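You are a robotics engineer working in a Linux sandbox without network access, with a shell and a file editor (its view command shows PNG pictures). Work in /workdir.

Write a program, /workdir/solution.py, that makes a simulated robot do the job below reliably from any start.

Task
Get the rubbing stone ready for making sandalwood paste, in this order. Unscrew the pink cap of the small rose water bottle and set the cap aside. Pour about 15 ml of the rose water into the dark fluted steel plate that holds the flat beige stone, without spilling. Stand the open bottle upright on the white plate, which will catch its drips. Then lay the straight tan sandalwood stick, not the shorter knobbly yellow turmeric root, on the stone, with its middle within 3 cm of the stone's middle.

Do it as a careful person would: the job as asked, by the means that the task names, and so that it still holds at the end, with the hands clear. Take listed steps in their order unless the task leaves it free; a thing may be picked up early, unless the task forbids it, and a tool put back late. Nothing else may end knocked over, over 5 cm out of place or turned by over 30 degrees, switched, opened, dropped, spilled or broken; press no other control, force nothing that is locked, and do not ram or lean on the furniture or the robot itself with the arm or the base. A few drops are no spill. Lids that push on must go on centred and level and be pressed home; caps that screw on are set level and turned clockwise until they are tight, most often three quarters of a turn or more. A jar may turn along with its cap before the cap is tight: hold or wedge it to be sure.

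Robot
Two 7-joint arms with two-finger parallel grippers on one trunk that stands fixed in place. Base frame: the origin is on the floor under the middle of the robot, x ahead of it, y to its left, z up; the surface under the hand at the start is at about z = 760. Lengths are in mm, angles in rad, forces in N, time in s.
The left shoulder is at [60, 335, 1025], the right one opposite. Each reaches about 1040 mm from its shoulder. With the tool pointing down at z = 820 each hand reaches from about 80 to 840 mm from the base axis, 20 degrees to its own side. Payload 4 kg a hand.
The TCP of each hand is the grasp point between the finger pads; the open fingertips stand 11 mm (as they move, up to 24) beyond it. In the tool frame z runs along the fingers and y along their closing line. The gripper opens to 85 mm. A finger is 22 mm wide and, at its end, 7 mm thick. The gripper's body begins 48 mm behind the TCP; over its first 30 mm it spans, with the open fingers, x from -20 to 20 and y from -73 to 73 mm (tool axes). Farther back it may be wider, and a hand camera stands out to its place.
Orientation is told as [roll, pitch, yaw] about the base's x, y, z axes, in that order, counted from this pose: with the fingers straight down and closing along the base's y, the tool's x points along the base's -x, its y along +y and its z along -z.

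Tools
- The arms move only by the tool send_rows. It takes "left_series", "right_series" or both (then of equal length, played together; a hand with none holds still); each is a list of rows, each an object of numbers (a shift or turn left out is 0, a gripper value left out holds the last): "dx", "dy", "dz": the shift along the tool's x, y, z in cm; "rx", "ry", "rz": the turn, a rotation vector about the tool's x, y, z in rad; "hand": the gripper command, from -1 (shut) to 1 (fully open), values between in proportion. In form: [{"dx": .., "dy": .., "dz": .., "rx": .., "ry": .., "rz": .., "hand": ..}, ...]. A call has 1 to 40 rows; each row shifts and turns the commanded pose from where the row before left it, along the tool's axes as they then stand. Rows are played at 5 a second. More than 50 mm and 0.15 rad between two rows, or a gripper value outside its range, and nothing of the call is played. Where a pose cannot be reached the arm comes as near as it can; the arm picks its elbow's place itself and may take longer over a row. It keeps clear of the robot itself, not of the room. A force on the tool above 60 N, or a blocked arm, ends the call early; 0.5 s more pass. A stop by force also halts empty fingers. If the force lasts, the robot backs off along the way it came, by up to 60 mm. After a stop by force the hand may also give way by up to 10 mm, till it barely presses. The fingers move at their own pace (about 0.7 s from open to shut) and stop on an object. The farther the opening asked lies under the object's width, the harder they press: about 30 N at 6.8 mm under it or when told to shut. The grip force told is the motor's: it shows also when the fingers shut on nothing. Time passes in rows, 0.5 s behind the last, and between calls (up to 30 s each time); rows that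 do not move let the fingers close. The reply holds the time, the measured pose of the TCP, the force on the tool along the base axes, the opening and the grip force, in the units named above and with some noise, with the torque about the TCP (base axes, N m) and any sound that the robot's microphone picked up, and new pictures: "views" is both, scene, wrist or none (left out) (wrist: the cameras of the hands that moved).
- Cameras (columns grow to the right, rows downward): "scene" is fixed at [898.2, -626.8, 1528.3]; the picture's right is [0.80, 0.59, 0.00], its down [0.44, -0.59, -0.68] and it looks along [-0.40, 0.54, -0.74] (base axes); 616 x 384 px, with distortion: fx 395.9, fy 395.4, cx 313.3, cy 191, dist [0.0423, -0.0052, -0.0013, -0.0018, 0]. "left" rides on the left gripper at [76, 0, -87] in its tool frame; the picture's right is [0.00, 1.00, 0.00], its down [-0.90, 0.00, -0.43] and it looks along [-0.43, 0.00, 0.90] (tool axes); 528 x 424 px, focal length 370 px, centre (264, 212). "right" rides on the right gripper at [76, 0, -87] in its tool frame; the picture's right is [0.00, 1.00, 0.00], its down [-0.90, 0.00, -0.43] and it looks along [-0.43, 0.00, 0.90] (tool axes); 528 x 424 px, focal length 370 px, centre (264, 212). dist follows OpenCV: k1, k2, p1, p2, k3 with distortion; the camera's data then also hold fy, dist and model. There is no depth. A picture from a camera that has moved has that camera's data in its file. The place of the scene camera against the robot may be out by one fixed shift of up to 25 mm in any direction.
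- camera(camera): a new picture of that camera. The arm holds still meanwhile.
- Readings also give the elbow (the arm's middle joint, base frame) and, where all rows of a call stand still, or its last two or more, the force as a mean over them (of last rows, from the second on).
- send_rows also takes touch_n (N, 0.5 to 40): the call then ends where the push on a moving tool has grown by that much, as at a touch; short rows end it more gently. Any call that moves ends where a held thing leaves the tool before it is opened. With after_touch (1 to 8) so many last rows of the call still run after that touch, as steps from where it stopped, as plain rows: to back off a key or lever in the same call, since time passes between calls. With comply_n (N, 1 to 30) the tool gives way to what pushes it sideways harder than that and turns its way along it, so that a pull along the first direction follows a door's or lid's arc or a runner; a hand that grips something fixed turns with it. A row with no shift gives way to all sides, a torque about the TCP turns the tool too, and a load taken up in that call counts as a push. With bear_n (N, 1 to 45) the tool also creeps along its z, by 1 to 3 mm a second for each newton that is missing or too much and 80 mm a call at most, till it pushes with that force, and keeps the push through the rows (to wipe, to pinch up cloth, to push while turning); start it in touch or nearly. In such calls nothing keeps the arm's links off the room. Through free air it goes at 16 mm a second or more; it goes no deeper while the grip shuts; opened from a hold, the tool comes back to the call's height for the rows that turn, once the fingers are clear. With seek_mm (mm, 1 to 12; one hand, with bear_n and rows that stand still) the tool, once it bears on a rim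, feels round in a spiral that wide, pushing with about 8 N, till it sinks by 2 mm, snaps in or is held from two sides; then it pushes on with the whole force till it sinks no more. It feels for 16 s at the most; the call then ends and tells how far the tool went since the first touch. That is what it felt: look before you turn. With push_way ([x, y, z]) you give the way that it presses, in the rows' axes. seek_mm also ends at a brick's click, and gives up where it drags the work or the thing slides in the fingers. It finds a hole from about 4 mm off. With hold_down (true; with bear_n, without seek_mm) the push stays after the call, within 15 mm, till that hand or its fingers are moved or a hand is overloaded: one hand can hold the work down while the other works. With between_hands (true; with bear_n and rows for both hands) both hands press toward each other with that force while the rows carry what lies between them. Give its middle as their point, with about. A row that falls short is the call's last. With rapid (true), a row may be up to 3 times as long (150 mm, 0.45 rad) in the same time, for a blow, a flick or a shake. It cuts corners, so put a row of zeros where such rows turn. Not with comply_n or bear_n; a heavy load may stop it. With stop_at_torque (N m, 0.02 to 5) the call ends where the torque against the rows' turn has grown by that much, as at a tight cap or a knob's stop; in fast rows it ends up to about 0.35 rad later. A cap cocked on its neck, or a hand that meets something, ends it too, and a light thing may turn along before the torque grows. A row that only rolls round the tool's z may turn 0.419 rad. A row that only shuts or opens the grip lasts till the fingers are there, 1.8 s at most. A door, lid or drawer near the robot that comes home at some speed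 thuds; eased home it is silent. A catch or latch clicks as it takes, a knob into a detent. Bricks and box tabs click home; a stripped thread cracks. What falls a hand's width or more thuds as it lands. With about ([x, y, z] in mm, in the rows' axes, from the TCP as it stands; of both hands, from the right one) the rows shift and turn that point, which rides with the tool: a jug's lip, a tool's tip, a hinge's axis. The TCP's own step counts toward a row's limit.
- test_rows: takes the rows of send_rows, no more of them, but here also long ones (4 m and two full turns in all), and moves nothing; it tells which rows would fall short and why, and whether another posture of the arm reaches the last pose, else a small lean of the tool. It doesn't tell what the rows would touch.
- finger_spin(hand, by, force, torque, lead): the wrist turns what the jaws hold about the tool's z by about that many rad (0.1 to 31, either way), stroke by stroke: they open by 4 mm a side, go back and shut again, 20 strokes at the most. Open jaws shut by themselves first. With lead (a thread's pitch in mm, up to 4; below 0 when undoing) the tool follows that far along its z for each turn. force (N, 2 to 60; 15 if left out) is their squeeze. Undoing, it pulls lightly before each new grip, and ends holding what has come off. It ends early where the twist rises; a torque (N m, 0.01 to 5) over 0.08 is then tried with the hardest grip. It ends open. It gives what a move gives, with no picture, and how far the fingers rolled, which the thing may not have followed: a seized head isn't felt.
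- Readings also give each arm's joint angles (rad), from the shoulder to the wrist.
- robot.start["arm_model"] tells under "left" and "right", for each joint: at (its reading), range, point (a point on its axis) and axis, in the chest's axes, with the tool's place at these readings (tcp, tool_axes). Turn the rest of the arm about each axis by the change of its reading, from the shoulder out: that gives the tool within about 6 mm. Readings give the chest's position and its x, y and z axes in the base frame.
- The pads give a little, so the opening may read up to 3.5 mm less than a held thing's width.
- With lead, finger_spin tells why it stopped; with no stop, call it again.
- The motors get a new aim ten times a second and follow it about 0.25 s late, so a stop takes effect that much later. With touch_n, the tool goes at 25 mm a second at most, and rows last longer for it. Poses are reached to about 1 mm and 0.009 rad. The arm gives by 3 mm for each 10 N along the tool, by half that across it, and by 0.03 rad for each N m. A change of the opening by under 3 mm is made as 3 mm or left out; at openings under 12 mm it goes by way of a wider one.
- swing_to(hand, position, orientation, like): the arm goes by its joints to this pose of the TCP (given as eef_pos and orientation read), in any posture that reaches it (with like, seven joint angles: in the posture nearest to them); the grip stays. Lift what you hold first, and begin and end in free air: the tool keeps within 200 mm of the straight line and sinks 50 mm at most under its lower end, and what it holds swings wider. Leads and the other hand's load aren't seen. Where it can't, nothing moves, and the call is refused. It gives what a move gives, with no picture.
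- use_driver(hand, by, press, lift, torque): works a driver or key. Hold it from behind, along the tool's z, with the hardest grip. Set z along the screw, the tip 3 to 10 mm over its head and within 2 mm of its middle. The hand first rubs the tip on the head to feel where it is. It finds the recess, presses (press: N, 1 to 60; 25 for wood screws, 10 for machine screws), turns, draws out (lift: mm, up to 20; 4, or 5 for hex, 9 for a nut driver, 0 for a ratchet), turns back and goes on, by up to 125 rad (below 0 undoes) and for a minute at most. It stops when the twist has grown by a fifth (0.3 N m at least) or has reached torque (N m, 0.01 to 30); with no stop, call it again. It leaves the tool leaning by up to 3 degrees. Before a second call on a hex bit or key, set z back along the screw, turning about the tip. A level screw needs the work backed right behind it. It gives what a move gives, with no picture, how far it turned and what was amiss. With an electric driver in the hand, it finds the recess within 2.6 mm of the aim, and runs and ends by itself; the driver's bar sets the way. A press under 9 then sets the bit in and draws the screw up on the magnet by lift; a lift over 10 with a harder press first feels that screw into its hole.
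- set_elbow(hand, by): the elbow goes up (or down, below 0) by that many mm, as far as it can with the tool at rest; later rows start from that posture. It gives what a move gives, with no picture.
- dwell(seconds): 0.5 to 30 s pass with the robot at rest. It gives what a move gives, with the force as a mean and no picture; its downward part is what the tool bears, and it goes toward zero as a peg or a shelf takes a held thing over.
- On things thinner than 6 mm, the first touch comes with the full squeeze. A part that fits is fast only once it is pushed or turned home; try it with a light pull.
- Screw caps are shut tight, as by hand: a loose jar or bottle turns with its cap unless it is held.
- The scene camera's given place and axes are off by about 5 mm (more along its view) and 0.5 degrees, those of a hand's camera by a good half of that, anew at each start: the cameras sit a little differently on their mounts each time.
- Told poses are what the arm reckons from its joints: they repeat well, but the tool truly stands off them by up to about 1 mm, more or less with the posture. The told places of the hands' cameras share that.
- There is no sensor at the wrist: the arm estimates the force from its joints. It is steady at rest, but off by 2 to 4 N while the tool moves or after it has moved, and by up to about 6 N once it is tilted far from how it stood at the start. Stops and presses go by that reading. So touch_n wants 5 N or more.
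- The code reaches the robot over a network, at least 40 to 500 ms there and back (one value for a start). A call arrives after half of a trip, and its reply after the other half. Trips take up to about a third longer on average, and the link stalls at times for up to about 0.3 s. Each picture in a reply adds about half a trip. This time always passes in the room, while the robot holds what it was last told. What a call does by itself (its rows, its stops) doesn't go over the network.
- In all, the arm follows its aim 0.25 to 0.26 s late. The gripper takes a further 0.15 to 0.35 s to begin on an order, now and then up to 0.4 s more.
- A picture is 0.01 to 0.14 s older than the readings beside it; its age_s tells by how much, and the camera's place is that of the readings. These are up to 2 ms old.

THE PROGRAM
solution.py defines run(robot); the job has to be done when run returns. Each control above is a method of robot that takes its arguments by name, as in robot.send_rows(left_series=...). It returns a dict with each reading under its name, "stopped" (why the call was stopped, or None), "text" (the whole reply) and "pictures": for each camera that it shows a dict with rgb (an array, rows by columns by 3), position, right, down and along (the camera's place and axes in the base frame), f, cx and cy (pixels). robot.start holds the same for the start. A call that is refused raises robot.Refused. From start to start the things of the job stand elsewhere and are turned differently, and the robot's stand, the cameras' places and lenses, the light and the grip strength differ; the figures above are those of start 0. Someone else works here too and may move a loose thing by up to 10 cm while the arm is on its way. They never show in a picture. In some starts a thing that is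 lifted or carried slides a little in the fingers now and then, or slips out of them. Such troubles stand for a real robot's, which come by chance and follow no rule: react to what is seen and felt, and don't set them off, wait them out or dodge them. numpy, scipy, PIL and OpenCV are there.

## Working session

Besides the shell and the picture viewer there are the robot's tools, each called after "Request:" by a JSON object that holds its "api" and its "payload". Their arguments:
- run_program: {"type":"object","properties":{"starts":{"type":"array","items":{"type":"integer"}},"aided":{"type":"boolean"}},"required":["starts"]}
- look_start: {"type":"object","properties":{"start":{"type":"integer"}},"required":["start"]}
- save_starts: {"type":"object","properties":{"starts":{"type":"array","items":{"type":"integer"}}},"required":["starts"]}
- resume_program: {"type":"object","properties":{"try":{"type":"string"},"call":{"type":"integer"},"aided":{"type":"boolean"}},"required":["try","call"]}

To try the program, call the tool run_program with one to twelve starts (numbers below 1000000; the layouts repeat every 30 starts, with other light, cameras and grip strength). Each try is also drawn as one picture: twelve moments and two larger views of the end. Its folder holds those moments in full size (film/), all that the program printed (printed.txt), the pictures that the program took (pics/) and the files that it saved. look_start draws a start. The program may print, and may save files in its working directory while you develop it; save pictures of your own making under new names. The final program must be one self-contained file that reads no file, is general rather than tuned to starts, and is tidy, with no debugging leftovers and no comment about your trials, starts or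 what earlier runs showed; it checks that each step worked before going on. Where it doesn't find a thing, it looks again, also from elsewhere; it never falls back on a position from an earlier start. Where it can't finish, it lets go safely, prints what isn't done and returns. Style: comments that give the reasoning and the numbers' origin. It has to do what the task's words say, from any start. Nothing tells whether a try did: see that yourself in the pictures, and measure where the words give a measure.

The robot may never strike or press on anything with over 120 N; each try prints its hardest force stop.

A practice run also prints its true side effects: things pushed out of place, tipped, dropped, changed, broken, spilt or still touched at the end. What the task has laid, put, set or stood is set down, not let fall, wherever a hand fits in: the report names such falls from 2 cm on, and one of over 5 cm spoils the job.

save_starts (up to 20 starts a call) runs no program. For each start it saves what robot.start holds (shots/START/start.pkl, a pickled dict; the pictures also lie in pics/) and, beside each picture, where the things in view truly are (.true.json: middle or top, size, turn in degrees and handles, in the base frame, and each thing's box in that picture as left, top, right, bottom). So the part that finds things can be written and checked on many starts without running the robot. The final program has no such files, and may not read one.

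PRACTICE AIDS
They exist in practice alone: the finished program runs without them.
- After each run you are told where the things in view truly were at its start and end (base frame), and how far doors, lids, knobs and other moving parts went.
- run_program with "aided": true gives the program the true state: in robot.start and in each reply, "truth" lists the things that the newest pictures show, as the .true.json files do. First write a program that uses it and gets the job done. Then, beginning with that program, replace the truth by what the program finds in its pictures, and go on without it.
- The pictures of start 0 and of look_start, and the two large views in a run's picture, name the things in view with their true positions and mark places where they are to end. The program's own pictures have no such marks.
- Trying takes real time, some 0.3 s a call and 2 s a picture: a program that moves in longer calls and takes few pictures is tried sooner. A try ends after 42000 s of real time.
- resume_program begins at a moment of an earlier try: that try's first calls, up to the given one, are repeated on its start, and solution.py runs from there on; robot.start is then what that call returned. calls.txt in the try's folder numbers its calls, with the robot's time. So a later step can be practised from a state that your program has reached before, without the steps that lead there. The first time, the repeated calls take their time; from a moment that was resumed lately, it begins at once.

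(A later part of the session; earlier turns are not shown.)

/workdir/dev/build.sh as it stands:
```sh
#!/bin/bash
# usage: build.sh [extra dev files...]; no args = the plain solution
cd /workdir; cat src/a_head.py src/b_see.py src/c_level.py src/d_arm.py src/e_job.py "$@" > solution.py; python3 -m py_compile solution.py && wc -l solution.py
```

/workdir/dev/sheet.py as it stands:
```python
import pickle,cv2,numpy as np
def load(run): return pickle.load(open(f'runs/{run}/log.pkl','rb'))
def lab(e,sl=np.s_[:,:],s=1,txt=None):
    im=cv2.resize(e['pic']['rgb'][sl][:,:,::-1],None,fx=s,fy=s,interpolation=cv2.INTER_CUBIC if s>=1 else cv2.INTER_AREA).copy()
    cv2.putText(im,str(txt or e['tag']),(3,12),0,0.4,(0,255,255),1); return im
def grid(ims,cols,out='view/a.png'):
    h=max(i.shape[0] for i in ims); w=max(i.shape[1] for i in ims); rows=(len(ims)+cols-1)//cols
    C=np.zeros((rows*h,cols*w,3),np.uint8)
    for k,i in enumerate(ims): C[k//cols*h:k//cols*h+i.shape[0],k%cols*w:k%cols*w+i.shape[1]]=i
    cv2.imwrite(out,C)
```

```bash
cd /workdir && ls && dev/build.sh && wc solution.py && cat solution.py | sed -n 1,520p
```

```text
__pycache__
dev
pics
runs
shots
solution.py
src
src_v1
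src_v2
start0
view
1220 solution.py
 1220  7109 56607 solution.py
"""Get the rubbing stone ready for making sandalwood paste.

The right hand holds the rose water bottle from the side while the left unscrews the cap
and sets it aside. The right hand pours in doses, reading the level in the bottle after
each, and stands the bottle on the white plate. The left lays the stick on the stone.
All places come from the hand cameras. Units: mm, rad, N, ml; base frame unless said.
"""
import cv2
import numpy as np
from scipy import ndimage
from scipy.optimize import least_squares
from scipy.spatial.transform import Rotation

rad = np.radians
UP = np.array([0.0, 0.0, 1.0])

# The robot, from its description and its arm model.
TABLE = 760.0
SHOULDER = {"left": np.array([60.0, 335.0, 1025.0]), "right": np.array([60.0, -335.0, 1025.0])}
TOOL_DOWN = np.diag([-1.0, 1.0, -1.0])   # the tool's axes at orientation [0, 0, 0]
CAMERA = np.array([76.0, 0.0, -87.0])    # hand camera in the tool frame
CAMERA_TILT = np.arcsin(0.43)            # it looks this far from the tool's z toward the fingers
WRIST = 309.5                            # the wrist's centre lies this far behind the TCP
WRIST_REACH = 715.0                      # 735 with the elbow straight, less a margin
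FINGERTIP = 22.0                         # nearly shut fingers end this far beyond the TCP

# Measured sizes of the things. Heights are over the thing's own foot.
BOTTLE_R, BOTTLE_H = 21.0, 123.0
WATER_R = 20.0                           # inside the bottle's straight part
RING_R, RING_H = 13.0, 106.5             # the pink ring that stays on the neck
CAP_R, CAP_H, CAP_TOP = 13.5, 16.0, 126.0
STEEL_R, STEEL_H, STONE_H = 88.0, 22.0, 15.0
WHITE_R, WHITE_H, WHITE_FLOOR = 99.5, 20.0, 7.0
STICK_L, STICK_H = 85.0, 17.0


class Trouble(Exception):
    """The job cannot go on."""


# ---------------------------------------------------------------- geometry

def unit(v):
    v = np.asarray(v, float)
    return v / np.linalg.norm(v, axis=-1, keepdims=True)


def turn(axis, angle):
    return Rotation.from_rotvec(unit(axis) * angle).as_matrix()


def heading(azimuth):
    return np.array([np.cos(azimuth), np.sin(azimuth), 0.0])


def azimuth_of(v):
    return np.arctan2(v[1], v[0])


def at(place, z):
    return np.array([place[0], place[1], z], float)


def apart(a, b):
    """Distance seen from above."""
    return float(np.hypot(a[0] - b[0], a[1] - b[1]))


def aim(azimuth, dip):
    """Tool axes: fingers toward azimuth and dip below level, jaws level, camera on top."""
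    z = heading(azimuth) * np.cos(dip) - UP * np.sin(dip)
    x = heading(azimuth) * np.sin(dip) + UP * np.cos(dip)
    return np.column_stack([x, np.cross(z, x), z])


def camera_pose(eye, azimuth, dip):
    """The tool pose that puts the hand's camera at eye, looking that way."""
    axes = aim(azimuth, dip - CAMERA_TILT)
    return np.asarray(eye, float) - axes @ CAMERA, axes


def circle(centre, radius, n=36):
    t = np.linspace(0, 2 * np.pi, n, endpoint=False)
    return centre + radius * np.column_stack([np.cos(t), np.sin(t), np.zeros(n)])


# ---------------------------------------------------------------- pictures

def sample(image, uv):
    """The image's values at the pixels uv (any shape by 2), interpolated."""
    where = [uv[..., 1], uv[..., 0]]
    if image.ndim == 2:
        return ndimage.map_coordinates(image, where, order=1, mode="nearest")
    return np.stack([sample(image[..., k], uv) for k in range(image.shape[2])], -1)


class View:
    """One picture with its camera.

    Colours are told as three log ratios against the bare table top, which takes out the
    exposure and the colour cast: light (mean), warm (red over blue), red (red over green).
    """

    def __init__(self, picture, table_tint=None):
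        self.rgb = np.asarray(picture["rgb"], np.float32)
        self.eye = np.array(picture["position"], float)
        axes = np.column_stack([picture["right"], picture["down"], picture["along"]])
        self.axes = Rotation.from_matrix(axes).as_matrix()
        self.focal = np.array([picture["f"], picture.get("fy", picture["f"])], float)
        self.centre = np.array([picture["cx"], picture["cy"]], float) - 0.5
        self.size = np.array(self.rgb.shape[1::-1])
        log = np.log(cv2.GaussianBlur(self.rgb, (0, 0), 0.7) + 8)
        tones = np.dstack([log.mean(2), log[..., 0] - log[..., 2], log[..., 0] - log[..., 1]])
        upper = tones[:self.size[1] * 5 // 8:6, ::6].reshape(-1, 3)   # above the fingers
        if table_tint is None:
            # A camera's first picture is mostly of the table, so that is its commonest tint.
            lit = upper[upper[:, 0] > np.median(upper[:, 0]) - 0.3, 1:]
            alike = np.abs(lit[::10, None] - lit[None]).max(2) < 0.06
            table_tint = np.median(lit[alike[np.argmax(alike.sum(1))]], 0)
        bare = np.abs(upper[:, 1:] - table_tint).max(1) < 0.08
        light = np.median(upper[bare if bare.mean() > 0.05 else slice(None), 0])
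        self.table_tint = table_tint
        self.tones = tones - np.r_[light, table_tint].astype(np.float32)

    def pixel(self, local):
        return local[..., :2] / np.maximum(local[..., 2:], 1e-3) * self.focal + self.centre

    def project(self, points):
        return self.pixel((points - self.eye) @ self.axes)

    def shows(self, uv, border=1):
        return np.all((uv >= border) & (uv <= self.size - 1 - border), -1)

    def on_plane(self, uv, z):
        ray = self.axes @ np.r_[(uv - self.centre) / self.focal, 1.0]
        return self.eye + ray * (z - self.eye[2]) / min(ray[2], -0.05)

    def plan(self, z, middle, half, step):
        """The level plane z seen from above: its points, their tones, and which are in view."""
        span = np.arange(-half, half + step / 2, step)
        x, y = np.meshgrid(middle[0] + span, middle[1] + span, indexing="ij")
        points = np.dstack([x, y, np.full_like(x, z)])
        uv = self.project(points)
        return points, sample(self.tones, uv), self.shows(uv)

    def middle(self, z):
        return self.on_plane(self.centre, z)


def blobs(mask, least):
    labels, count = ndimage.label(mask)
    areas = np.bincount(labels.ravel())
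    return [labels == k for k in range(1, count + 1) if areas[k] >= least]


def is_bare(tones):
    """Table top, in light or in shadow."""
    return (np.abs(tones[..., 1:]).max(-1) < 0.11) & (np.abs(tones[..., 0] + 0.15) < 0.42)


def find_rim(points, inside, outside, radius, least_arc):
    """The middles of circles of that radius on which 'inside' borders on 'outside'.

    Each border point votes for the middle one radius inward, so a partly hidden plate is
    found too, while the straight edges of a cloth or a finger scatter their votes. The
    radius may be 4 % off, which a camera mounted 10 mm too near or too far brings about.
    """
    step = points[1, 0, 0] - points[0, 0, 0]
    inside = ndimage.binary_opening(inside, iterations=2)
    soft = ndimage.gaussian_filter(inside.astype(np.float32), 5 / step)
    cells = np.argwhere(inside & ~ndimage.binary_erosion(inside))
    inward = np.stack(np.gradient(soft), -1)[cells[:, 0], cells[:, 1]]
    inward /= np.linalg.norm(inward, axis=1, keepdims=True) + 1e-9
    beyond = ndimage.map_coordinates(outside, (cells - inward * 7 / step).T, order=0)
    cells, inward = cells[beyond], inward[beyond]
    border = points[cells[:, 0], cells[:, 1], :2] - inward * step / 2
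    votes = border + radius * inward
    found = []
    for _ in range(3):
        if len(votes) < 30:
            break
        some = votes[::len(votes) // 300 + 1]
        support = (np.linalg.norm(some[:, None] - votes[None], axis=2) < 10).sum(1)
        middle = some[np.argmax(support)]
        for reach in (25, 18):
            own = np.linalg.norm(votes - middle, axis=1) < reach
            fit = least_squares(lambda c: np.linalg.norm(border[own] - c[:2], axis=1) - c[2] * radius,
                                np.r_[middle, 1.0], loss="cauchy", f_scale=2.0, x_scale=[1, 1, 0.01],
                                bounds=([-np.inf, -np.inf, 0.96], [np.inf, np.inf, 1.04]))
            middle = fit.x[:2]
        on_rim = border[own][np.abs(fit.fun) < 4] - middle
        arc = 10 * len(np.unique(np.degrees(np.arctan2(on_rim[:, 1], on_rim[:, 0])) // 10))
        if arc >= least_arc:
            found.append(at(middle, points[0, 0, 2]))
        votes, border = votes[~own], border[~own]
    return found


def share(view, points, test):
    """The part of those points in view whose tones pass the test."""
    uv = view.project(points)
    uv = uv[view.shows(uv)]
    return float(np.mean(test(sample(view.tones, uv)))) if len(uv) else 0.0


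def is_white(tones):
    """White china: about 0.23 warmer than the bluish table, and no darker."""
    return (np.abs(tones[..., 1] - 0.25) < 0.13) & (tones[..., 2] < 0.17) & (tones[..., 0] > -0.25)


def is_stone(tones):
    """Beige with olive smears: 0.2 to 0.7 warmer than the table, but hardly redder."""
    return (tones[..., 1] > 0.16) & (tones[..., 2] < 0.22) & (tones[..., 0] > -0.95)


def find_white_plate(view, near=None):
    """100 degrees of the rim will do, as the held bottle may hide the rest."""
    z = TABLE + WHITE_H
    area = (view.middle(z), 440, 2.0) if near is None else (near, 230, 1.5)
    points, tones, seen = view.plan(z, *area)
    for middle in find_rim(points, is_white(tones) & seen, is_bare(tones) & seen, WHITE_R, 100):
        if share(view, circle(middle, 0.85 * WHITE_R), is_white) > 0.25:
            return middle
    return None


def find_steel_plate(view, near=None):
    """The dark plate (about 1.0 darker than the table) that has the stone in it."""
    z = TABLE + STEEL_H
    area = (view.middle(z), 440, 2.0) if near is None else (near, 230, 1.5)
    points, tones, seen = view.plan(z, *area)
    # Closing bridges the glints on the flutes.
    dark = ndimage.binary_closing((tones[..., 0] < -0.6) & seen, iterations=3)
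    for middle in find_rim(points, dark, ~dark & seen, STEEL_R, 140):
        if share(view, circle(at(middle, TABLE + STONE_H), 35), is_stone) > 0.25:
            return middle
    return None


def find_stone(view, plate):
    """The middle of the stone's top, if nearly all of it (about 110 by 120 mm) is in view."""
    points, tones, seen = view.plan(TABLE + STONE_H, plate, STEEL_R, 1.0)
    within = np.linalg.norm(points[..., :2] - plate[:2], axis=2) < STEEL_R - 8
    mask = ndimage.binary_opening((is_stone(tones) | is_tan(tones)) & seen & within, iterations=3)
    for blob in blobs(mask, 6000):
        return points[ndimage.binary_fill_holes(blob)].mean(0)
    return None


def is_tan(tones):
    """Sandalwood: 0.85 warmer and 0.3 redder than the table. Pink things are as red as warm."""
    warm, red = tones[..., 1], tones[..., 2]
    return (warm > 0.52) & (red > 0.2) & (red < 0.6 * warm)


def find_stick(view, floor, near=None):
    """The stick's middle and azimuth. The turmeric root (54 mm) and the nuts are too short."""
    z = floor + 0.6 * STICK_H
    area = (view.middle(z), 440, 1.5) if near is None else (near, 180, 0.75)
    points, tones, seen = view.plan(z, *area)
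    step = area[2]
    best = None
    for blob in blobs(ndimage.binary_opening(is_tan(tones) & seen, iterations=2), 900 / step ** 2):
        if not seen[ndimage.binary_dilation(blob, iterations=2)].all():
            continue
        flat = points[blob][:, :2]
        middle = flat.mean(0)
        along = np.linalg.eigh(np.cov(flat.T))[1][:, 1]
        length = np.ptp((flat - middle) @ along) + step
        width = len(flat) * step ** 2 / length
        misfit = abs(length - STICK_L - 3)   # its height adds a little when seen aslant
        if misfit < 16 and 12 < width < 34 and (best is None or misfit < best[0]):
            best = misfit, at(middle, floor), azimuth_of(along * np.sign(along[0] + 1e-6))
    return best and best[1:]


def is_pink(tones):
    """The cap and its ring: 0.7 redder than the table, where paler pinks stay near 0.45."""
    return (tones[..., 2] > 0.42) & (tones[..., 2] > 0.8 * tones[..., 1])


def find_pink(view, bottom, top, near=None, within=170, least=0.72):
    """Where an upright pink cylinder as wide as the cap stands between those heights.

    Its outline is laid over each pink blob. Only the right thing at the right height
    matches in shape and size, which rules out the spatula and the mirror.
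    """
    def centroid(outline):
        m = cv2.moments(outline)
        return np.array([m["m10"], m["m01"]]) / max(m["m00"], 1e-6)

    best = None
    mask = is_pink(view.tones)
    # Blobs are taken singly and with close neighbours, since drops break up the ring.
    for blob in [b & mask for gap in (2, 7) for b in blobs(ndimage.binary_dilation(mask, iterations=gap), 90)]:
        pixels = np.argwhere(blob)[:, ::-1]
        hull = cv2.convexHull(pixels.astype(np.float32))
        area = cv2.contourArea(hull)
        if area < 60 or not view.shows(pixels, 3).all() or np.percentile(view.tones[blob, 2], 85) < 0.57:
            continue
        if top - bottom > 10 and len(pixels) < 0.7 * area:   # a ring, where the cap is wanted
            continue
        target = uv = centroid(hull)
        for _ in range(3):
            place = view.on_plane(uv, (bottom + top) / 2)
            ends = np.vstack([circle(at(place, h), CAP_R) for h in (bottom, top)])
            outline = cv2.convexHull(view.project(ends).astype(np.float32))
            uv = uv + target - centroid(outline)
        if cv2.contourArea(outline) < 30 or near is not None and apart(place, near) > within:
            continue
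        # The camera's mount can put the range out by 15 mm, which matters from close by.
        slack = 15 / np.linalg.norm(place - view.eye)
        scale = np.clip(np.sqrt(area / cv2.contourArea(outline)), 1 - slack, 1 + slack)
        outline = (target + scale * (outline - target)).astype(np.float32)
        common = cv2.intersectConvexConvex(hull, outline)[0]
        match = common / (area + cv2.contourArea(outline) - common)
        if match > least and (best is None or match > best[0]):
            best = match, at(place, TABLE)


def find_cap(view, near=None):
    """The loose cap on the table. Lying on its side it matches the outline by about 0.65."""
    return find_pink(view, TABLE, TABLE + CAP_H, near, 40, 0.5)


# ---------------------------------------------------------------- the bottle in the hand

def ring_axis(pitch):
    """The bottle's axis in the camera's frame. Flat jaws leave it free to pitch only."""
    return np.array([0.0, -np.cos(pitch), -np.sin(pitch)])


def fit_ring(view, last=None):
    """The neck ring between the jaws as (x, y, z, pitch) in the camera's frame, or None.

    The ring is some 110 pixels wide there, so its outline gives the bottle's place in the
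    hand to about 1 mm and 1 degree.
    """
    mask = ndimage.binary_opening(is_pink(view.tones), iterations=1)
    mask[:, :150] = mask[:, 380:] = mask[:60] = False   # only between the jaws
    parts = [np.argwhere(blob) for blob in blobs(mask, 300)]
    if not parts:
        return None
    part = max(parts, key=lambda cells: np.ptp(cells[:, 1]) * len(cells))
    width = np.ptp(part[:, 1]) + 1
    if width < 65:
        return None
    contrast = cv2.GaussianBlur(view.rgb[..., 0] - view.rgb[..., 1], (0, 0), 0.6)
    t = np.linspace(0, 2 * np.pi, 90, endpoint=False)[:, None]

    def outline(x):
        axis, side = ring_axis(x[3]), np.array([1.0, 0.0, 0.0])
        radial = np.cos(t) * side + np.sin(t) * np.cross(axis, side)
        # The edge is 0.9 mm thick: its top shows on the far side, its bottom on the near.
        return view.pixel(x[:3] + RING_R * radial + 0.45 * np.tanh(6 * np.sin(t)) * axis)

    def outward(uv):
        tangent = unit(np.roll(uv, -1, 0) - np.roll(uv, 1, 0))
        normal = tangent[:, ::-1] * [1, -1]
        return normal * np.sign(np.sum(normal * (uv - uv.mean(0))))

    def fall(uv, normal, span):
        return sample(contrast, uv - span * normal) - sample(contrast, uv + span * normal)

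    # Guesses come from the near half, which water in the neck never hides. The last fit
    # is one too, as something pink in the background can merge with the ring's blob.
    scale = 2 * RING_R / width
    guesses = [] if last is None else [last]
    for pitch in rad(np.arange(10, 70, 6)):
        x = np.array([(part[:, 1].min() + width / 2 - view.centre[0]) * scale, 0.0,
                      view.focal[0] * scale, pitch])
        for _ in range(3):
            x[1] += (part[:, 0].max() - outline(x)[:, 1].max()) * scale
        guesses.append(x)
    x = max(guesses, key=lambda g: fall(outline(g), outward(outline(g)), 2.5).mean())
    for reach in (6, 3, 2):
        uv = outline(x)
        normal = outward(uv)
        offsets = np.arange(-reach, reach + 0.1, 0.25)
        edge = fall(uv[:, None] + offsets[:, None] * normal[:, None], normal[:, None], 0.75)
        peak = edge.max(1)
        around = np.abs(offsets - offsets[edge.argmax(1)][:, None]) < 1.6
        weight = np.maximum(edge - 0.6 * peak[:, None], 0) * around + 1e-9
        found = uv + normal * (weight @ offsets / weight.sum(1))[:, None]
        trust = np.clip(peak / max(np.percentile(peak, 75), 1.0), 0, 1)
        trust[trust < 0.25] = 0
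        fit = least_squares(lambda g: np.sum((outline(g) - found) * normal, 1) * trust, x,
                            loss="cauchy", f_scale=0.3, x_scale=[1, 1, 1, 0.02])
        x = fit.x
    return x if np.mean((np.abs(fit.fun) < 0.8) & (trust > 0)) > 0.5 else None


LEVELS = np.arange(12, 78, 0.2)   # above 78 mm the label's own border gives level lines


def level_evidence(view, ring):
    """For each of LEVELS, how well the far wall shows a water line there.

    The label hides the line from the side, but the camera looks in over it, through the
    clear shoulder. The wall is unwrapped so that level water makes a straight row.
    """
    axis = ring_axis(ring[3])
    side = np.array([1.0, 0.0, 0.0])
    angle = rad(np.linspace(-50, 50, 51))[:, None]
    radial = WATER_R * (np.sin(angle) * side + np.cos(angle) * np.cross(axis, side))
    up = view.axes.T @ UP
    height = LEVELS[:, None] - radial @ up / (axis @ up)
    wall = sample(view.tones, view.pixel(ring[:3] + (height - RING_H)[..., None] * axis + radial))
    hidden = ndimage.binary_dilation(is_pink(wall), np.ones((21, 3)))
    # The water is bluer than the label and darker than the table, so either kind of step counts.
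    step = ndimage.gaussian_filter1d(wall * [1, 2.5, 2.5], 3.0, axis=0, order=1)
    strength = np.tanh(np.linalg.norm(ndimage.gaussian_filter1d(step, 1.0, axis=1), axis=2) / 0.03)
    strength[hidden] = 0
    return strength.sum(1) / np.maximum((~hidden).sum(1), 25)


def read_level(evidence):
    """The level that two views at different tilts agree on, or None.

    Print on the label lies level in one tilt at most and scores under 0.9, water over 1.5.
    """
    joint = np.min([ndimage.maximum_filter1d(e, 9) for e in evidence], 0) + np.mean(evidence, 0)
    if joint.max() < 1.1:
        return None
    near = np.abs(LEVELS - LEVELS[np.argmax(joint)]) < 2.5
    weights = [np.maximum(e - 0.7 * e[near].max(), 0) * near + 1e-12 for e in evidence]
    return float(np.mean([w @ LEVELS / w.sum() for w in weights]))


# ---------------------------------------------------------------- an arm

# Rest poses, clear of the table and of the other arm, each with the posture (joint angles)
# that its work starts from. The left works from above, with its upper arm well off the
# upright, where joints 1 and 3 would wind up against each other. The right works from the
# side, which needs its wrist bent the other way than at the start.
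REST = {"left": ([600, 520, 1060], aim(rad(20), rad(80)), [-0.7, 0.6, -0.8, 1.1, 0.5, 1.4, -0.3]),
        "right": ([420, -400, 1080], aim(rad(60), rad(25)), [-0.5, 0.5, 0.3, 1.8, 2.1, -1.6, -0.6])}


class Arm:
    """One arm, moved through poses (position, axes) in the base frame."""

    def __init__(self, robot, name):
        self.robot, self.name = robot, name
        self.shoulder = SHOULDER[name]
        model = robot.start["arm_model"][name]
        self.roll_sense = np.sign(np.dot(model["axis"][6], model["tool_axes"][2]))   # arms are mirrored
        self.table_tint = None
        self.camera_shift = np.zeros(3)   # correction of the told mount, in the tool frame
        self.note(robot.start)

    def note(self, reply):
        self.p = np.array(reply[self.name + "_eef_pos"], float)
        angles = reply[self.name + "_orientation"]
        self.axes = Rotation.from_euler("xyz", angles).as_matrix() @ TOOL_DOWN
        self.roll = self.roll_sense * reply[self.name + "_joint angles"][6]
        self.width = reply[self.name + "_grip_width"]
        self.squeeze = reply[self.name + "_grip_force"]
        self.stopped = reply.get("stopped")
        return reply

    def bearing(self, place):
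        return azimuth_of(place[:2] - self.shoulder[:2])

    def reaches(self, p, axes):
        return np.linalg.norm(p - WRIST * axes[:, 2] - self.shoulder) < WRIST_REACH

    def line(self, p, axes=None, step=35.0, swing=0.12, ease=False):
        """Poses on the straight way to a pose, at most step mm and swing rad apart."""
        p = np.asarray(p, float)
        spin = Rotation.from_matrix((self.axes if axes is None else axes) @ self.axes.T).as_rotvec()
        rows = max(np.linalg.norm(p - self.p) / step, np.linalg.norm(spin) / swing, 1)
        parts = np.linspace(0, 1, int(np.ceil(rows * (np.pi / 2 if ease else 1))) + 1)[1:]
        if ease:
            parts = (1 - np.cos(np.pi * parts)) / 2
        return [(self.p + k * (p - self.p), Rotation.from_rotvec(k * spin).as_matrix() @ self.axes)
                for k in parts]

    def play(self, poses, opening=None, **options):
        """Go through the poses, five a second. True if the last one was reached."""
        for first in range(0, len(poses), 40):
            rows, (p, axes) = [], (self.p, self.axes)
            for next_p, next_axes in poses[first:first + 40]:
                shift = axes.T @ (next_p - p) / 10
                spin = Rotation.from_matrix(axes.T @ next_axes).as_rotvec()
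                row = dict(zip(("dx", "dy", "dz", "rx", "ry", "rz"), map(float, np.r_[shift, spin])))
                if opening is not None:
                    row["hand"] = opening / 42.5 - 1
                rows.append(row)
                p, axes = next_p, next_axes
            self.note(self.robot.send_rows(**{self.name + "_series": rows}, **options))
            if self.stopped:
                return False
        off = Rotation.from_matrix(axes @ self.axes.T).magnitude()
        return np.linalg.norm(self.p - p) < 12 and off < 0.08

    def move(self, p, axes=None, step=35.0, opening=None, **options):
        """A straight move. The last pose is held for a row, as the arm follows 0.25 s late."""
        poses = self.line(p, axes, step)
        return self.play(poses + poses[-1:], opening, **options)

    def go(self, p, axes=None, step=35.0, opening=None):
        """A move through free air that has to arrive."""
        if not (self.move(p, axes, step, opening) or self.move(p, axes, step, opening)):
            raise Trouble(f"the {self.name} hand cannot get to {np.round(p)}: {self.stopped}")

    def grip(self, opening):
        self.play([(self.p, self.axes)], opening)

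    def feel_down(self, z, push, step=2.5):
        """Go down slowly toward z, till the push on the tool has grown by that much."""
        self.play(self.line(at(self.p, z), step=step), touch_n=push)

    def lower(self, z):
        """Bring what is held down until it bears. True if that is with the TCP at about z.

        The force is only estimated from the joints, so a touch well above z is tried again
        with a firmer push before it is believed.
        """
```

```bash
cd /workdir && cat dev/seq.py; cat dev/margins.py; ls; ls runs 2>/dev/null | tail -20
```

```text
import sys,re,glob
for d in sorted(sum([glob.glob(f'runs/{a}*') for a in sys.argv[1:]],[])):
    t=open(d+'/dbg.txt').read()
    def seq(name):
        out=[]
        for m in re.finditer(name+r' -> (None|[\(a-z]*\[\s*(-?[\d.]+),?\s+(-?[\d.]+))',t):
            out.append('-' if m[1]=='None' else f'{float(m[2]):.0f},{float(m[3]):.0f}')
        return ' '.join(out)
    print(d.split('/')[1]); 
    for n in ('find_pink','find_white_plate','find_steel_plate','find_stick'): print('   ',n[5:10],seq(n))
    for l in t.split('\n'):
        if 'REFUSED' in l or (' NO ' in l and 'by as much as was asked' not in l) or 'heard' in l: print('    !',l[:100],l[l.find("['"):][:150])
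import sys,glob,os,re; sys.path.insert(0,'dev')
from sheet import *
src=''.join(open(f'src/{f}.py').read() for f in ('a_head','b_see','c_level','d_arm','e_job'))
M=[]
src=src.replace("        if arc >= least_arc:","        M.append(('arc',arc,round(fit.x[2],3),middle.round()))\n        if arc >= least_arc:")
src=src.replace("        if match > least and","        M.append(('match',round(match,2),place[:2].round()))\n        if match > least and")
src=src.replace("        if misfit < 16 and","        M.append(('len',round(length),round(width),middle.round()))\n        if misfit < 16 and")
exec(src)
def views(run):
    L=load(run); tint={}
    for i,e in enumerate(L):
        v=View(e['pic'],tint.get(e['hand'])); tint[e['hand']]=v.table_tint
        yield i,e,v
import collections
S=collections.defaultdict(list)
for d in sorted(sum([glob.glob(f'runs/{a}*') for a in sys.argv[1:]],[])):
    run=os.path.basename(d); t=open(d+'/dbg.txt').read()
    chunks=re.split(r'       pic \d+ ',t)[1:]
    capped=True; k=collections.Counter()
    for i,e,v in views(run):
        tag=e['tag']; last=tag.split('/')[-1]
        if 'set_cap_aside' in tag: capped=False
        for name,res in re.findall(r'(find_\w+) -> (.*)',chunks[i]):
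            nums=re.findall(r'-?\d+\.?\d*',res.replace('float64',''))
            near=None if res=='None' else np.array([float(x) for x in nums[:3]])
            M.clear(); key=f"{name} {e['hand'][0]} {last}"
            if last=='close_in': key+=f' h{int(round((v.eye[2]-760)/40))} {"cap" if capped else "ring"}'
            if last=='pick_stick': key+=f' h{int(round((v.eye[2]-760)/60))}'
            if near is None: S[key+' NONE'].append(f'{run[2:]}:{i}'); continue
            if name=='find_pink':
                if 'cap_aside' in last or 'fetch' in last: find_cap(v,near)
                else:
                    foot=760+(7 if 'stand_bottle' in tag and last!='close_in' else 0)
                    find_pink(v,foot+RING_H-1.5,foot+(CAP_TOP if capped else RING_H+1.5),near,20)
                S[key].append(max([m[1] for m in M],default=-1))
            elif name in('find_white_plate','find_steel_plate'):
                globals()[name](v,near)
                m=[m for m in M if apart(m[3],near)<20]
                S[key].append(m[0][1] if m else -1); S[key+' scale'].append(m[0][2] if m else -1)
            elif name=='find_stick':
                find_stick(v,near[2],near); m=[m for m in M if apart(m[3],near)<20]
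                S[key+' len'].append(m[0][1] if m else -1); S[key+' wid'].append(m[0][2] if m else -1)
for k,v in sorted(S.items()):
    if 'NONE' in k: print(k,len(v),v[:8])
    else: v=np.sort(v); print(k,len(v),v[:4],'..',np.median(v),'..',v[-3:])
__pycache__
dev
pics
runs
shots
solution.py
src
src_v1
src_v2
start0
view
025_start67
025_start68
025_start69
026_start67
027_start67
028_start67
029_start1
030_start19
031_start38
032_start67
032_start70
032_start71
032_start72
032_start73
032_start74
032_start75
032_start76
032_start77
032_start78
032_start79
```

```bash
cd /workdir && sed -n 520,880p solution.py
```

```text
        """
        if self.p[2] > z + 18:
            self.move(at(self.p, z + 15), step=12, touch_n=8)
        for push in (5, 8):
            self.feel_down(z - 6, push)
            if self.p[2] < z + 4:
                break
        return abs(self.p[2] - z) < 4.5

    def unwind(self):
        """Roll the wrist to the middle of its range, from where any short turn is free."""
        rolls = np.linspace(0, -self.roll, int(abs(self.roll) / 0.3) + 2)[1:]
        self.play([(self.p, self.axes @ turn(UP, a)) for a in rolls])

    def park(self):
        """Go to the rest pose by the joints, which also restores the posture."""
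        p, axes, posture = REST[self.name]
        angles = Rotation.from_matrix(axes @ TOOL_DOWN.T).as_euler("xyz").tolist()
        if self.p[2] < 1000:
            self.move(at(self.p, 1020))
        for nudge in ([0, 0, 0], [30, 130, 0], [-30, 60, 40]):
            try:
                self.note(self.robot.swing_to(hand=self.name, position=np.add(p, nudge).tolist(),
                                              orientation=angles, like=posture))
                return
            except self.robot.Refused:
                self.move((self.p + p) / 2 + 20 * UP)
        raise Trouble(f"the {self.name} arm cannot get to its rest pose")

    def look(self):
        view = View(self.robot.camera(camera=self.name)["pictures"][self.name], self.table_tint)
        self.table_tint = view.table_tint
        view.eye = view.eye + self.axes @ self.camera_shift
        return view

    def look_at(self, place, height, azimuth=0.0):
        """A picture of a place from that height, as steeply from above as the arm reaches."""
        for dip in rad(np.arange(90, 44, -5)):
            eye = at(place, TABLE + height) - heading(azimuth) * height / np.tan(dip)
            pose = camera_pose(eye, azimuth, dip)
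            if self.reaches(*pose):
                break
            azimuth = self.bearing(place)
        if not self.move(*pose, opening=85):
            self.park()
            self.move(*pose, opening=85)
        return self.look()

    def search(self, what, finder, places):
        """Look at one place after another, from far enough to see 700 by 550 mm each time."""
        for place in places:
            found = finder(self.look_at(np.asarray(place, float), 490))
            if found is not None:
                self.park()
                return found
        raise Trouble(f"{what} was not found")


# ---------------------------------------------------------------- the job

WANTED_ML = 15.0
ML_PER_MM = np.pi * WATER_R ** 2 / 1000

# The side grasp. At 64 mm the pads are on the straight part and the camera sees the water
# over the label. A dip of 14 degrees keeps the gripper's body 27 mm off the table.
GRASP_H, GRASP_DIP = 64.0, rad(14)
GRASP_BACK = 4.0           # TCP short of the bottle's axis, which keeps the camera off the cap
# 4 mm under the bottle's width gives about 20 N, ample for its weight. Jaws told to shut
# would snap onto the shoulder of a slipping bottle and could flick it over.
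CARRY_OPENING = 2 * BOTTLE_R - 4
CARRY_H = 42.0             # clears the plates (22 mm) and small bowls, even after a slide
POUR_CLEAR = STEEL_H + 8   # as low as the rim allows: a short fall does not splash
CAP_GRIP = FINGERTIP + 3   # TCP over the cap's lower edge: the fingertips stay 3 mm clear

# Outer corners of the gripper around the bottle, and of its camera, in the tool frame.
GRIPPER = np.array([(x, side * y, z) for side in (1, -1) for xs, y, z in (
    ((-11, 11), 28, 22), ((-11, 11), 36, 0), ((-16, 16), 51, -27), ((-20, 20), 70, -70),
    ((-57,), 22, -78), ((-57,), 22, -115), ((88,), 14, -87)) for x in xs], float)
CAMERA_AXES = np.column_stack([[0, 1, 0], [-np.cos(CAMERA_TILT), 0, -np.sin(CAMERA_TILT)],
                               [-np.sin(CAMERA_TILT), 0, np.cos(CAMERA_TILT)]])

# Places to look at, which together cover the table within reach.
TABLE_PLACES = [(740, 130), (500, 70), (740, -150), (470, -170), (470, 250), (650, 380), (860, 0)]


def tilt_leaving(level):
    """The tilt at which the bottle drains to that level (of water standing upright).

    The shoulder holds the rest back, whatever the filling was. This is the bottle's
    calibration for a hold of 4 to 5 s, good to 1 ml; its shape gives the same 3.4 mm a degree.
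    """
    return rad(87.4 - (level - 40) / 3.4)


class Slipped(Trouble):
    """The bottle no longer sits in the jaws."""


class Job:
    def __init__(self, robot):
        self.robot = robot
        self.left, self.right = Arm(robot, "left"), Arm(robot, "right")
        self.bottle = self.steel = self.white = None   # where they were last seen
        self.spot = None                               # where the cap is to go
        self.capped = True
        self.ring = None                               # the bottle in the hand, see fit_ring
        self.full = None                               # the water's level before any pouring

    # ---- finding things

    def survey(self):
        left, right = self.left, self.right
        left.park()
        right.go([440, -260, 1120], opening=85)
        right.unwind()
        self.white = right.search("the white plate", find_white_plate,
                                  [(470, -230), (560, -60), (620, -330), (470, 100)])
        self.steel = left.search("the steel plate", find_steel_plate, TABLE_PLACES)
        self.find_bottle()
        self.spot = self.free_spot()
        left.park()

    def standing(self, place):
        """The bottle's foot if it stands at that place."""
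        return at(place, TABLE + (WHITE_FLOOR if apart(place, self.white) < 70 else 0))

    def see_bottle(self, view, near, within):
        """The standing bottle, by its cap or its bare ring. The thin ring matches less well."""
        top, least = (CAP_TOP, 0.72) if self.capped else (RING_H + 1.5, 0.6)
        foot = TABLE if near is None else near[2]
        seen = find_pink(view, foot + RING_H - 1.5, foot + top, near, within, least)
        return None if seen is None else self.standing(seen)

    def find_bottle(self):
        first = TABLE_PLACES[1] if self.bottle is None else self.bottle
        within = np.inf if self.capped else 150   # from afar the loose cap could pass for the ring
        self.bottle = self.left.search("the bottle", lambda v: self.see_bottle(v, self.bottle, within),
                                       [first] + TABLE_PLACES)

    def free_spot(self):
        """Bare table for the cap, on the left and away from where the bottle will go."""
        for middle in ((550, 400), (480, 480), (620, 520)):
            middle = at(middle, TABLE)
            view = self.left.look_at(middle, 400)
            points, tones, seen = view.plan(TABLE, middle, 240, 4.0)
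            room = 4 * ndimage.distance_transform_edt(np.pad(is_bare(tones) & seen, 1))[1:-1, 1:-1]
            good = room > 55
            for place, keep in ((self.bottle, 190), (self.station(), 200)):
                good &= np.linalg.norm(points - at(place, TABLE), axis=2) > keep
            good &= np.linalg.norm(points - at(self.left.shoulder, TABLE), axis=2) < 620
            if good.any():
                cost = np.linalg.norm(points - middle, axis=2) - 2 * np.minimum(room, 100)
                return points[good][np.argmin(cost[good])]
        raise Trouble("there is no free place for the cap")

    # ---- taking the bottle and letting it go

    def facing(self, place):
        """The azimuth from which the right hand comes at a place from the side.

        Turning the hand inward lets the wrist stay 560 mm or so from the shoulder, where
        the elbow is neither folded shut nor down on the table.
        """
        short = max(0.0, 560 - apart(place, self.right.shoulder))
        return np.clip(self.right.bearing(place) + rad(27 + 0.23 * short), rad(30), rad(110))

    def close_in(self):
        """Bring the open jaws round the bottle, looking at each stage since it may be moved.

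        Gives True once they are there, False if the bottle is elsewhere, None if unseen.
        """
        right = self.right
        for back, high, dip in ((150, 165, rad(25)), (90, 92, GRASP_DIP), (55, 15, GRASP_DIP),
                                (GRASP_BACK, 0, GRASP_DIP)):
            azimuth = self.facing(self.bottle)
            pose = self.bottle + (GRASP_H + high) * UP - back * heading(azimuth), aim(azimuth, dip)
            if high > 50:
                right.go(*pose, opening=85)
            elif not right.move(*pose, step=10, touch_n=8):
                return False
            seen = self.see_bottle(right.look(), self.bottle, 150)
            if seen is None:
                return None if high > 100 else False
            moved, self.bottle = apart(seen, self.bottle), seen
            if moved > (25 if high > 100 else 8):
                return False
        return True

    def back_off(self):
        """Open the right hand and draw it away from the bottle, then up over its top."""
        right = self.right
        right.grip(85)
        if right.p[2] < TABLE + BOTTLE_H + 25:
            right.move(right.p - 55 * heading(azimuth_of(right.axes[:, 2])) + 15 * UP, step=15)
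        right.go(at(right.p, max(right.p[2], TABLE + 230)))

    def grasp_bottle(self):
        for _ in range(6):
            arrived = self.close_in()
            if arrived:
                self.right.grip(0)
                if self.holds_bottle():
                    return
            self.back_off()
            if arrived is None:
                self.right.park()
                self.find_bottle()
        raise Trouble("the bottle could not be grasped")

    def reseat(self):
        """Take the standing bottle at the proper height and depth, without moving it."""
        right = self.right
        azimuth = azimuth_of(right.axes[:, 2])
        deeper = (self.bottle - right.p) @ heading(azimuth) - GRASP_BACK
        p = at(right.p + deeper * heading(azimuth), self.bottle[2] + GRASP_H)
        axes = aim(azimuth, GRASP_DIP)
        if np.linalg.norm(p - right.p) > 4 or axes[:, 2] @ right.axes[:, 2] < np.cos(rad(3)):
            right.grip(60)
            right.move(p, axes, step=8)
            right.grip(0)

    def holds_bottle(self):
        """The pads give a little, so the opening may read 3.5 mm less than the bottle."""
        return abs(self.right.width - 2 * BOTTLE_R) < 5 and self.right.squeeze > 4

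    def release_bottle(self):
        """Stand the bottle down by touch alone, however it sits in the jaws, and let go."""
        right = self.right
        right.grip(CARRY_OPENING)
        axis = UP if self.ring is None else right.axes @ CAMERA_AXES @ ring_axis(self.ring[3])
        if self.holds_bottle() and axis[2] < np.cos(rad(7)):
            # Righted first, with room for a slide of 30 mm, it goes back where it stood.
            high, azimuth = TABLE + GRASP_H + POUR_CLEAR + 30, self.facing(self.bottle)
            if right.move(at(right.p, high), aim(azimuth, GRASP_DIP), step=20):
                right.move(at(self.bottle, high), step=20)
        self.bottle = self.standing(right.p)
        if self.holds_bottle():
            right.feel_down(self.bottle[2] + GRASP_H - 15, 6)
        self.back_off()

    def with_bottle(self, action):
        """Do something with the open bottle, which is taken anew whenever it slips."""
        for _ in range(5):
            try:
                if not self.holds_bottle():
                    self.grasp_bottle()
                self.lift()
                return action()
            except Slipped:
                print("The bottle has slipped in the jaws: standing it down and taking it anew.")
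                self.release_bottle()
        raise Trouble("the bottle keeps slipping")

    # ---- the bottle in the hand

    def check_ring(self):
        """Look how the bottle sits in the jaws now. Gives the picture."""
        for _ in range(2):
            view = self.right.look()
            ring = fit_ring(view, self.ring)
            if ring is not None and self.holds_bottle():
                # Across the picture the fit is good to 0.1 mm. If nothing moved there, the
                # old fit is kept, so that its noise in depth drops out of the level's change.
                if self.ring is None or np.hypot(*(ring - self.ring)[:2]) > 0.3:
                    self.ring = ring
                return view
        raise Slipped("the bottle is not seen between the jaws")

    def in_hand(self):
        """The bottle's foot and axes (z its own, x away from the hand) in the tool frame."""
        axis = CAMERA_AXES @ ring_axis(self.ring[3])
        side = np.array([0.0, -1.0, 0.0])
        ring = CAMERA + self.right.camera_shift + CAMERA_AXES @ self.ring[:3]
        return ring - RING_H * axis, np.column_stack([np.cross(side, axis), side, axis])

    def underside(self, axes):
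        """How far the lowest point of gripper and bottle (straight for 84 mm) lies under the TCP."""
        foot, frame = self.in_hand()
        body = np.vstack([circle(h * UP, BOTTLE_R, 16) for h in (0, 84)]) @ frame.T + foot
        return -(np.vstack([body, GRIPPER]) @ axes[2]).min()

    def bottle_pose(self, place, facing, clear, tilt=0.0, toward=None):
        """The tool pose with the mouth over a place and everything 'clear' above the table."""
        foot, frame = self.in_hand()
        tip = turn(heading((facing if toward is None else toward) + np.pi / 2), tilt)
        axes = tip @ turn(UP, facing) @ frame.T
        mouth = axes @ (foot + BOTTLE_H * frame[:, 2])
        return at(place - mouth, TABLE + clear + self.underside(axes)), axes

    def play_holding(self, poses):
        arrived = self.right.play(poses)
        if self.right.stopped or not self.holds_bottle():
            raise Slipped("the bottle was lost or has met something")
        if not arrived:
            raise Trouble("the bottle cannot be brought where it is needed")

    def carry(self, pose, rest=1):
        """Move the open bottle gently, never lower than at the two ends of the way."""
        right = self.right
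        clear = min(right.p[2] - self.underside(right.axes), pose[0][2] - self.underside(pose[1]))
        poses = [(at(p, max(p[2], clear + self.underside(axes))), axes)
                 for p, axes in right.line(*pose, step=24, swing=0.08, ease=True)]
        self.play_holding(poses + [pose] * rest)

    def lift(self):
        right = self.right
        right.grip(CARRY_OPENING)
        self.check_ring()
        self.carry((at(right.p, TABLE + CARRY_H + self.underside(right.axes)), right.axes))
        self.check_ring()

    def put_down(self, foot):
        """Stand the held bottle there, the jaws staying shut. True if it bore where it should."""
        facing, floor = self.facing(foot), foot[2] - TABLE
        for clear in (CARRY_H, floor + 22) if apart(self.right.p, foot) > 25 else (floor + 22,):
            self.carry(self.bottle_pose(foot, facing, clear))
            self.check_ring()
        p, axes = self.bottle_pose(foot, facing, floor)
        self.carry((p + 14 * UP, axes))
        return self.right.lower(p[2])

    def regrip_if_needed(self):
        """After a slide the pads near the bottle's shoulder, or the water is out of sight."""
        foot, frame = self.in_hand()
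        slid = -foot @ frame[:, 2] - GRASP_H
        pitched = np.arcsin(-frame[2, 2]) - GRASP_DIP
        if abs(slid) < 7 and abs(pitched) < rad(5):
            return
        print(f"The bottle has slid by {slid:.0f} mm and {np.degrees(pitched):.0f} degrees: taking it anew.")
        self.put_down(self.bottle)
        self.reseat()
        self.lift()

    # ---- the cap

    def locate_cap(self):
        """The cap's place to about 1 mm, for unscrewing it on its own axis.

        Two pictures half a turn apart have the camera's mounting error with opposite signs.
        Their mean is the place, and half their difference corrects that camera from now on.
        """
        left = self.left
        bearing = left.bearing(self.bottle)
        left.go(self.bottle + 290 * UP, aim(bearing, rad(90)), opening=55)
        seen = []
        for yaw in (-np.pi / 2, np.pi / 2):
            left.go(left.p, aim(bearing, rad(90)))
            left.go(self.bottle + 225 * UP, aim(bearing + yaw, rad(90)))
            seen.append(self.see_bottle(left.look(), self.bottle, 20))
        if seen[0] is not None and seen[1] is not None:
            self.bottle = (seen[0] + seen[1]) / 2
            left.camera_shift = left.camera_shift + left.axes.T @ (self.bottle - seen[1])
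        left.go(self.bottle + 190 * UP, aim(bearing, rad(90)), opening=44)

    def holds_cap(self):
        """Across its 27 mm or, if it was picked up lying, across its 16."""
        return CAP_H - 4 < self.left.width < 2 * CAP_R + 3

    def twist_off(self):
        """Turn the cap anticlockwise (its pitch is 3 mm) till it is free, and lift it clear."""
        left = self.left
```

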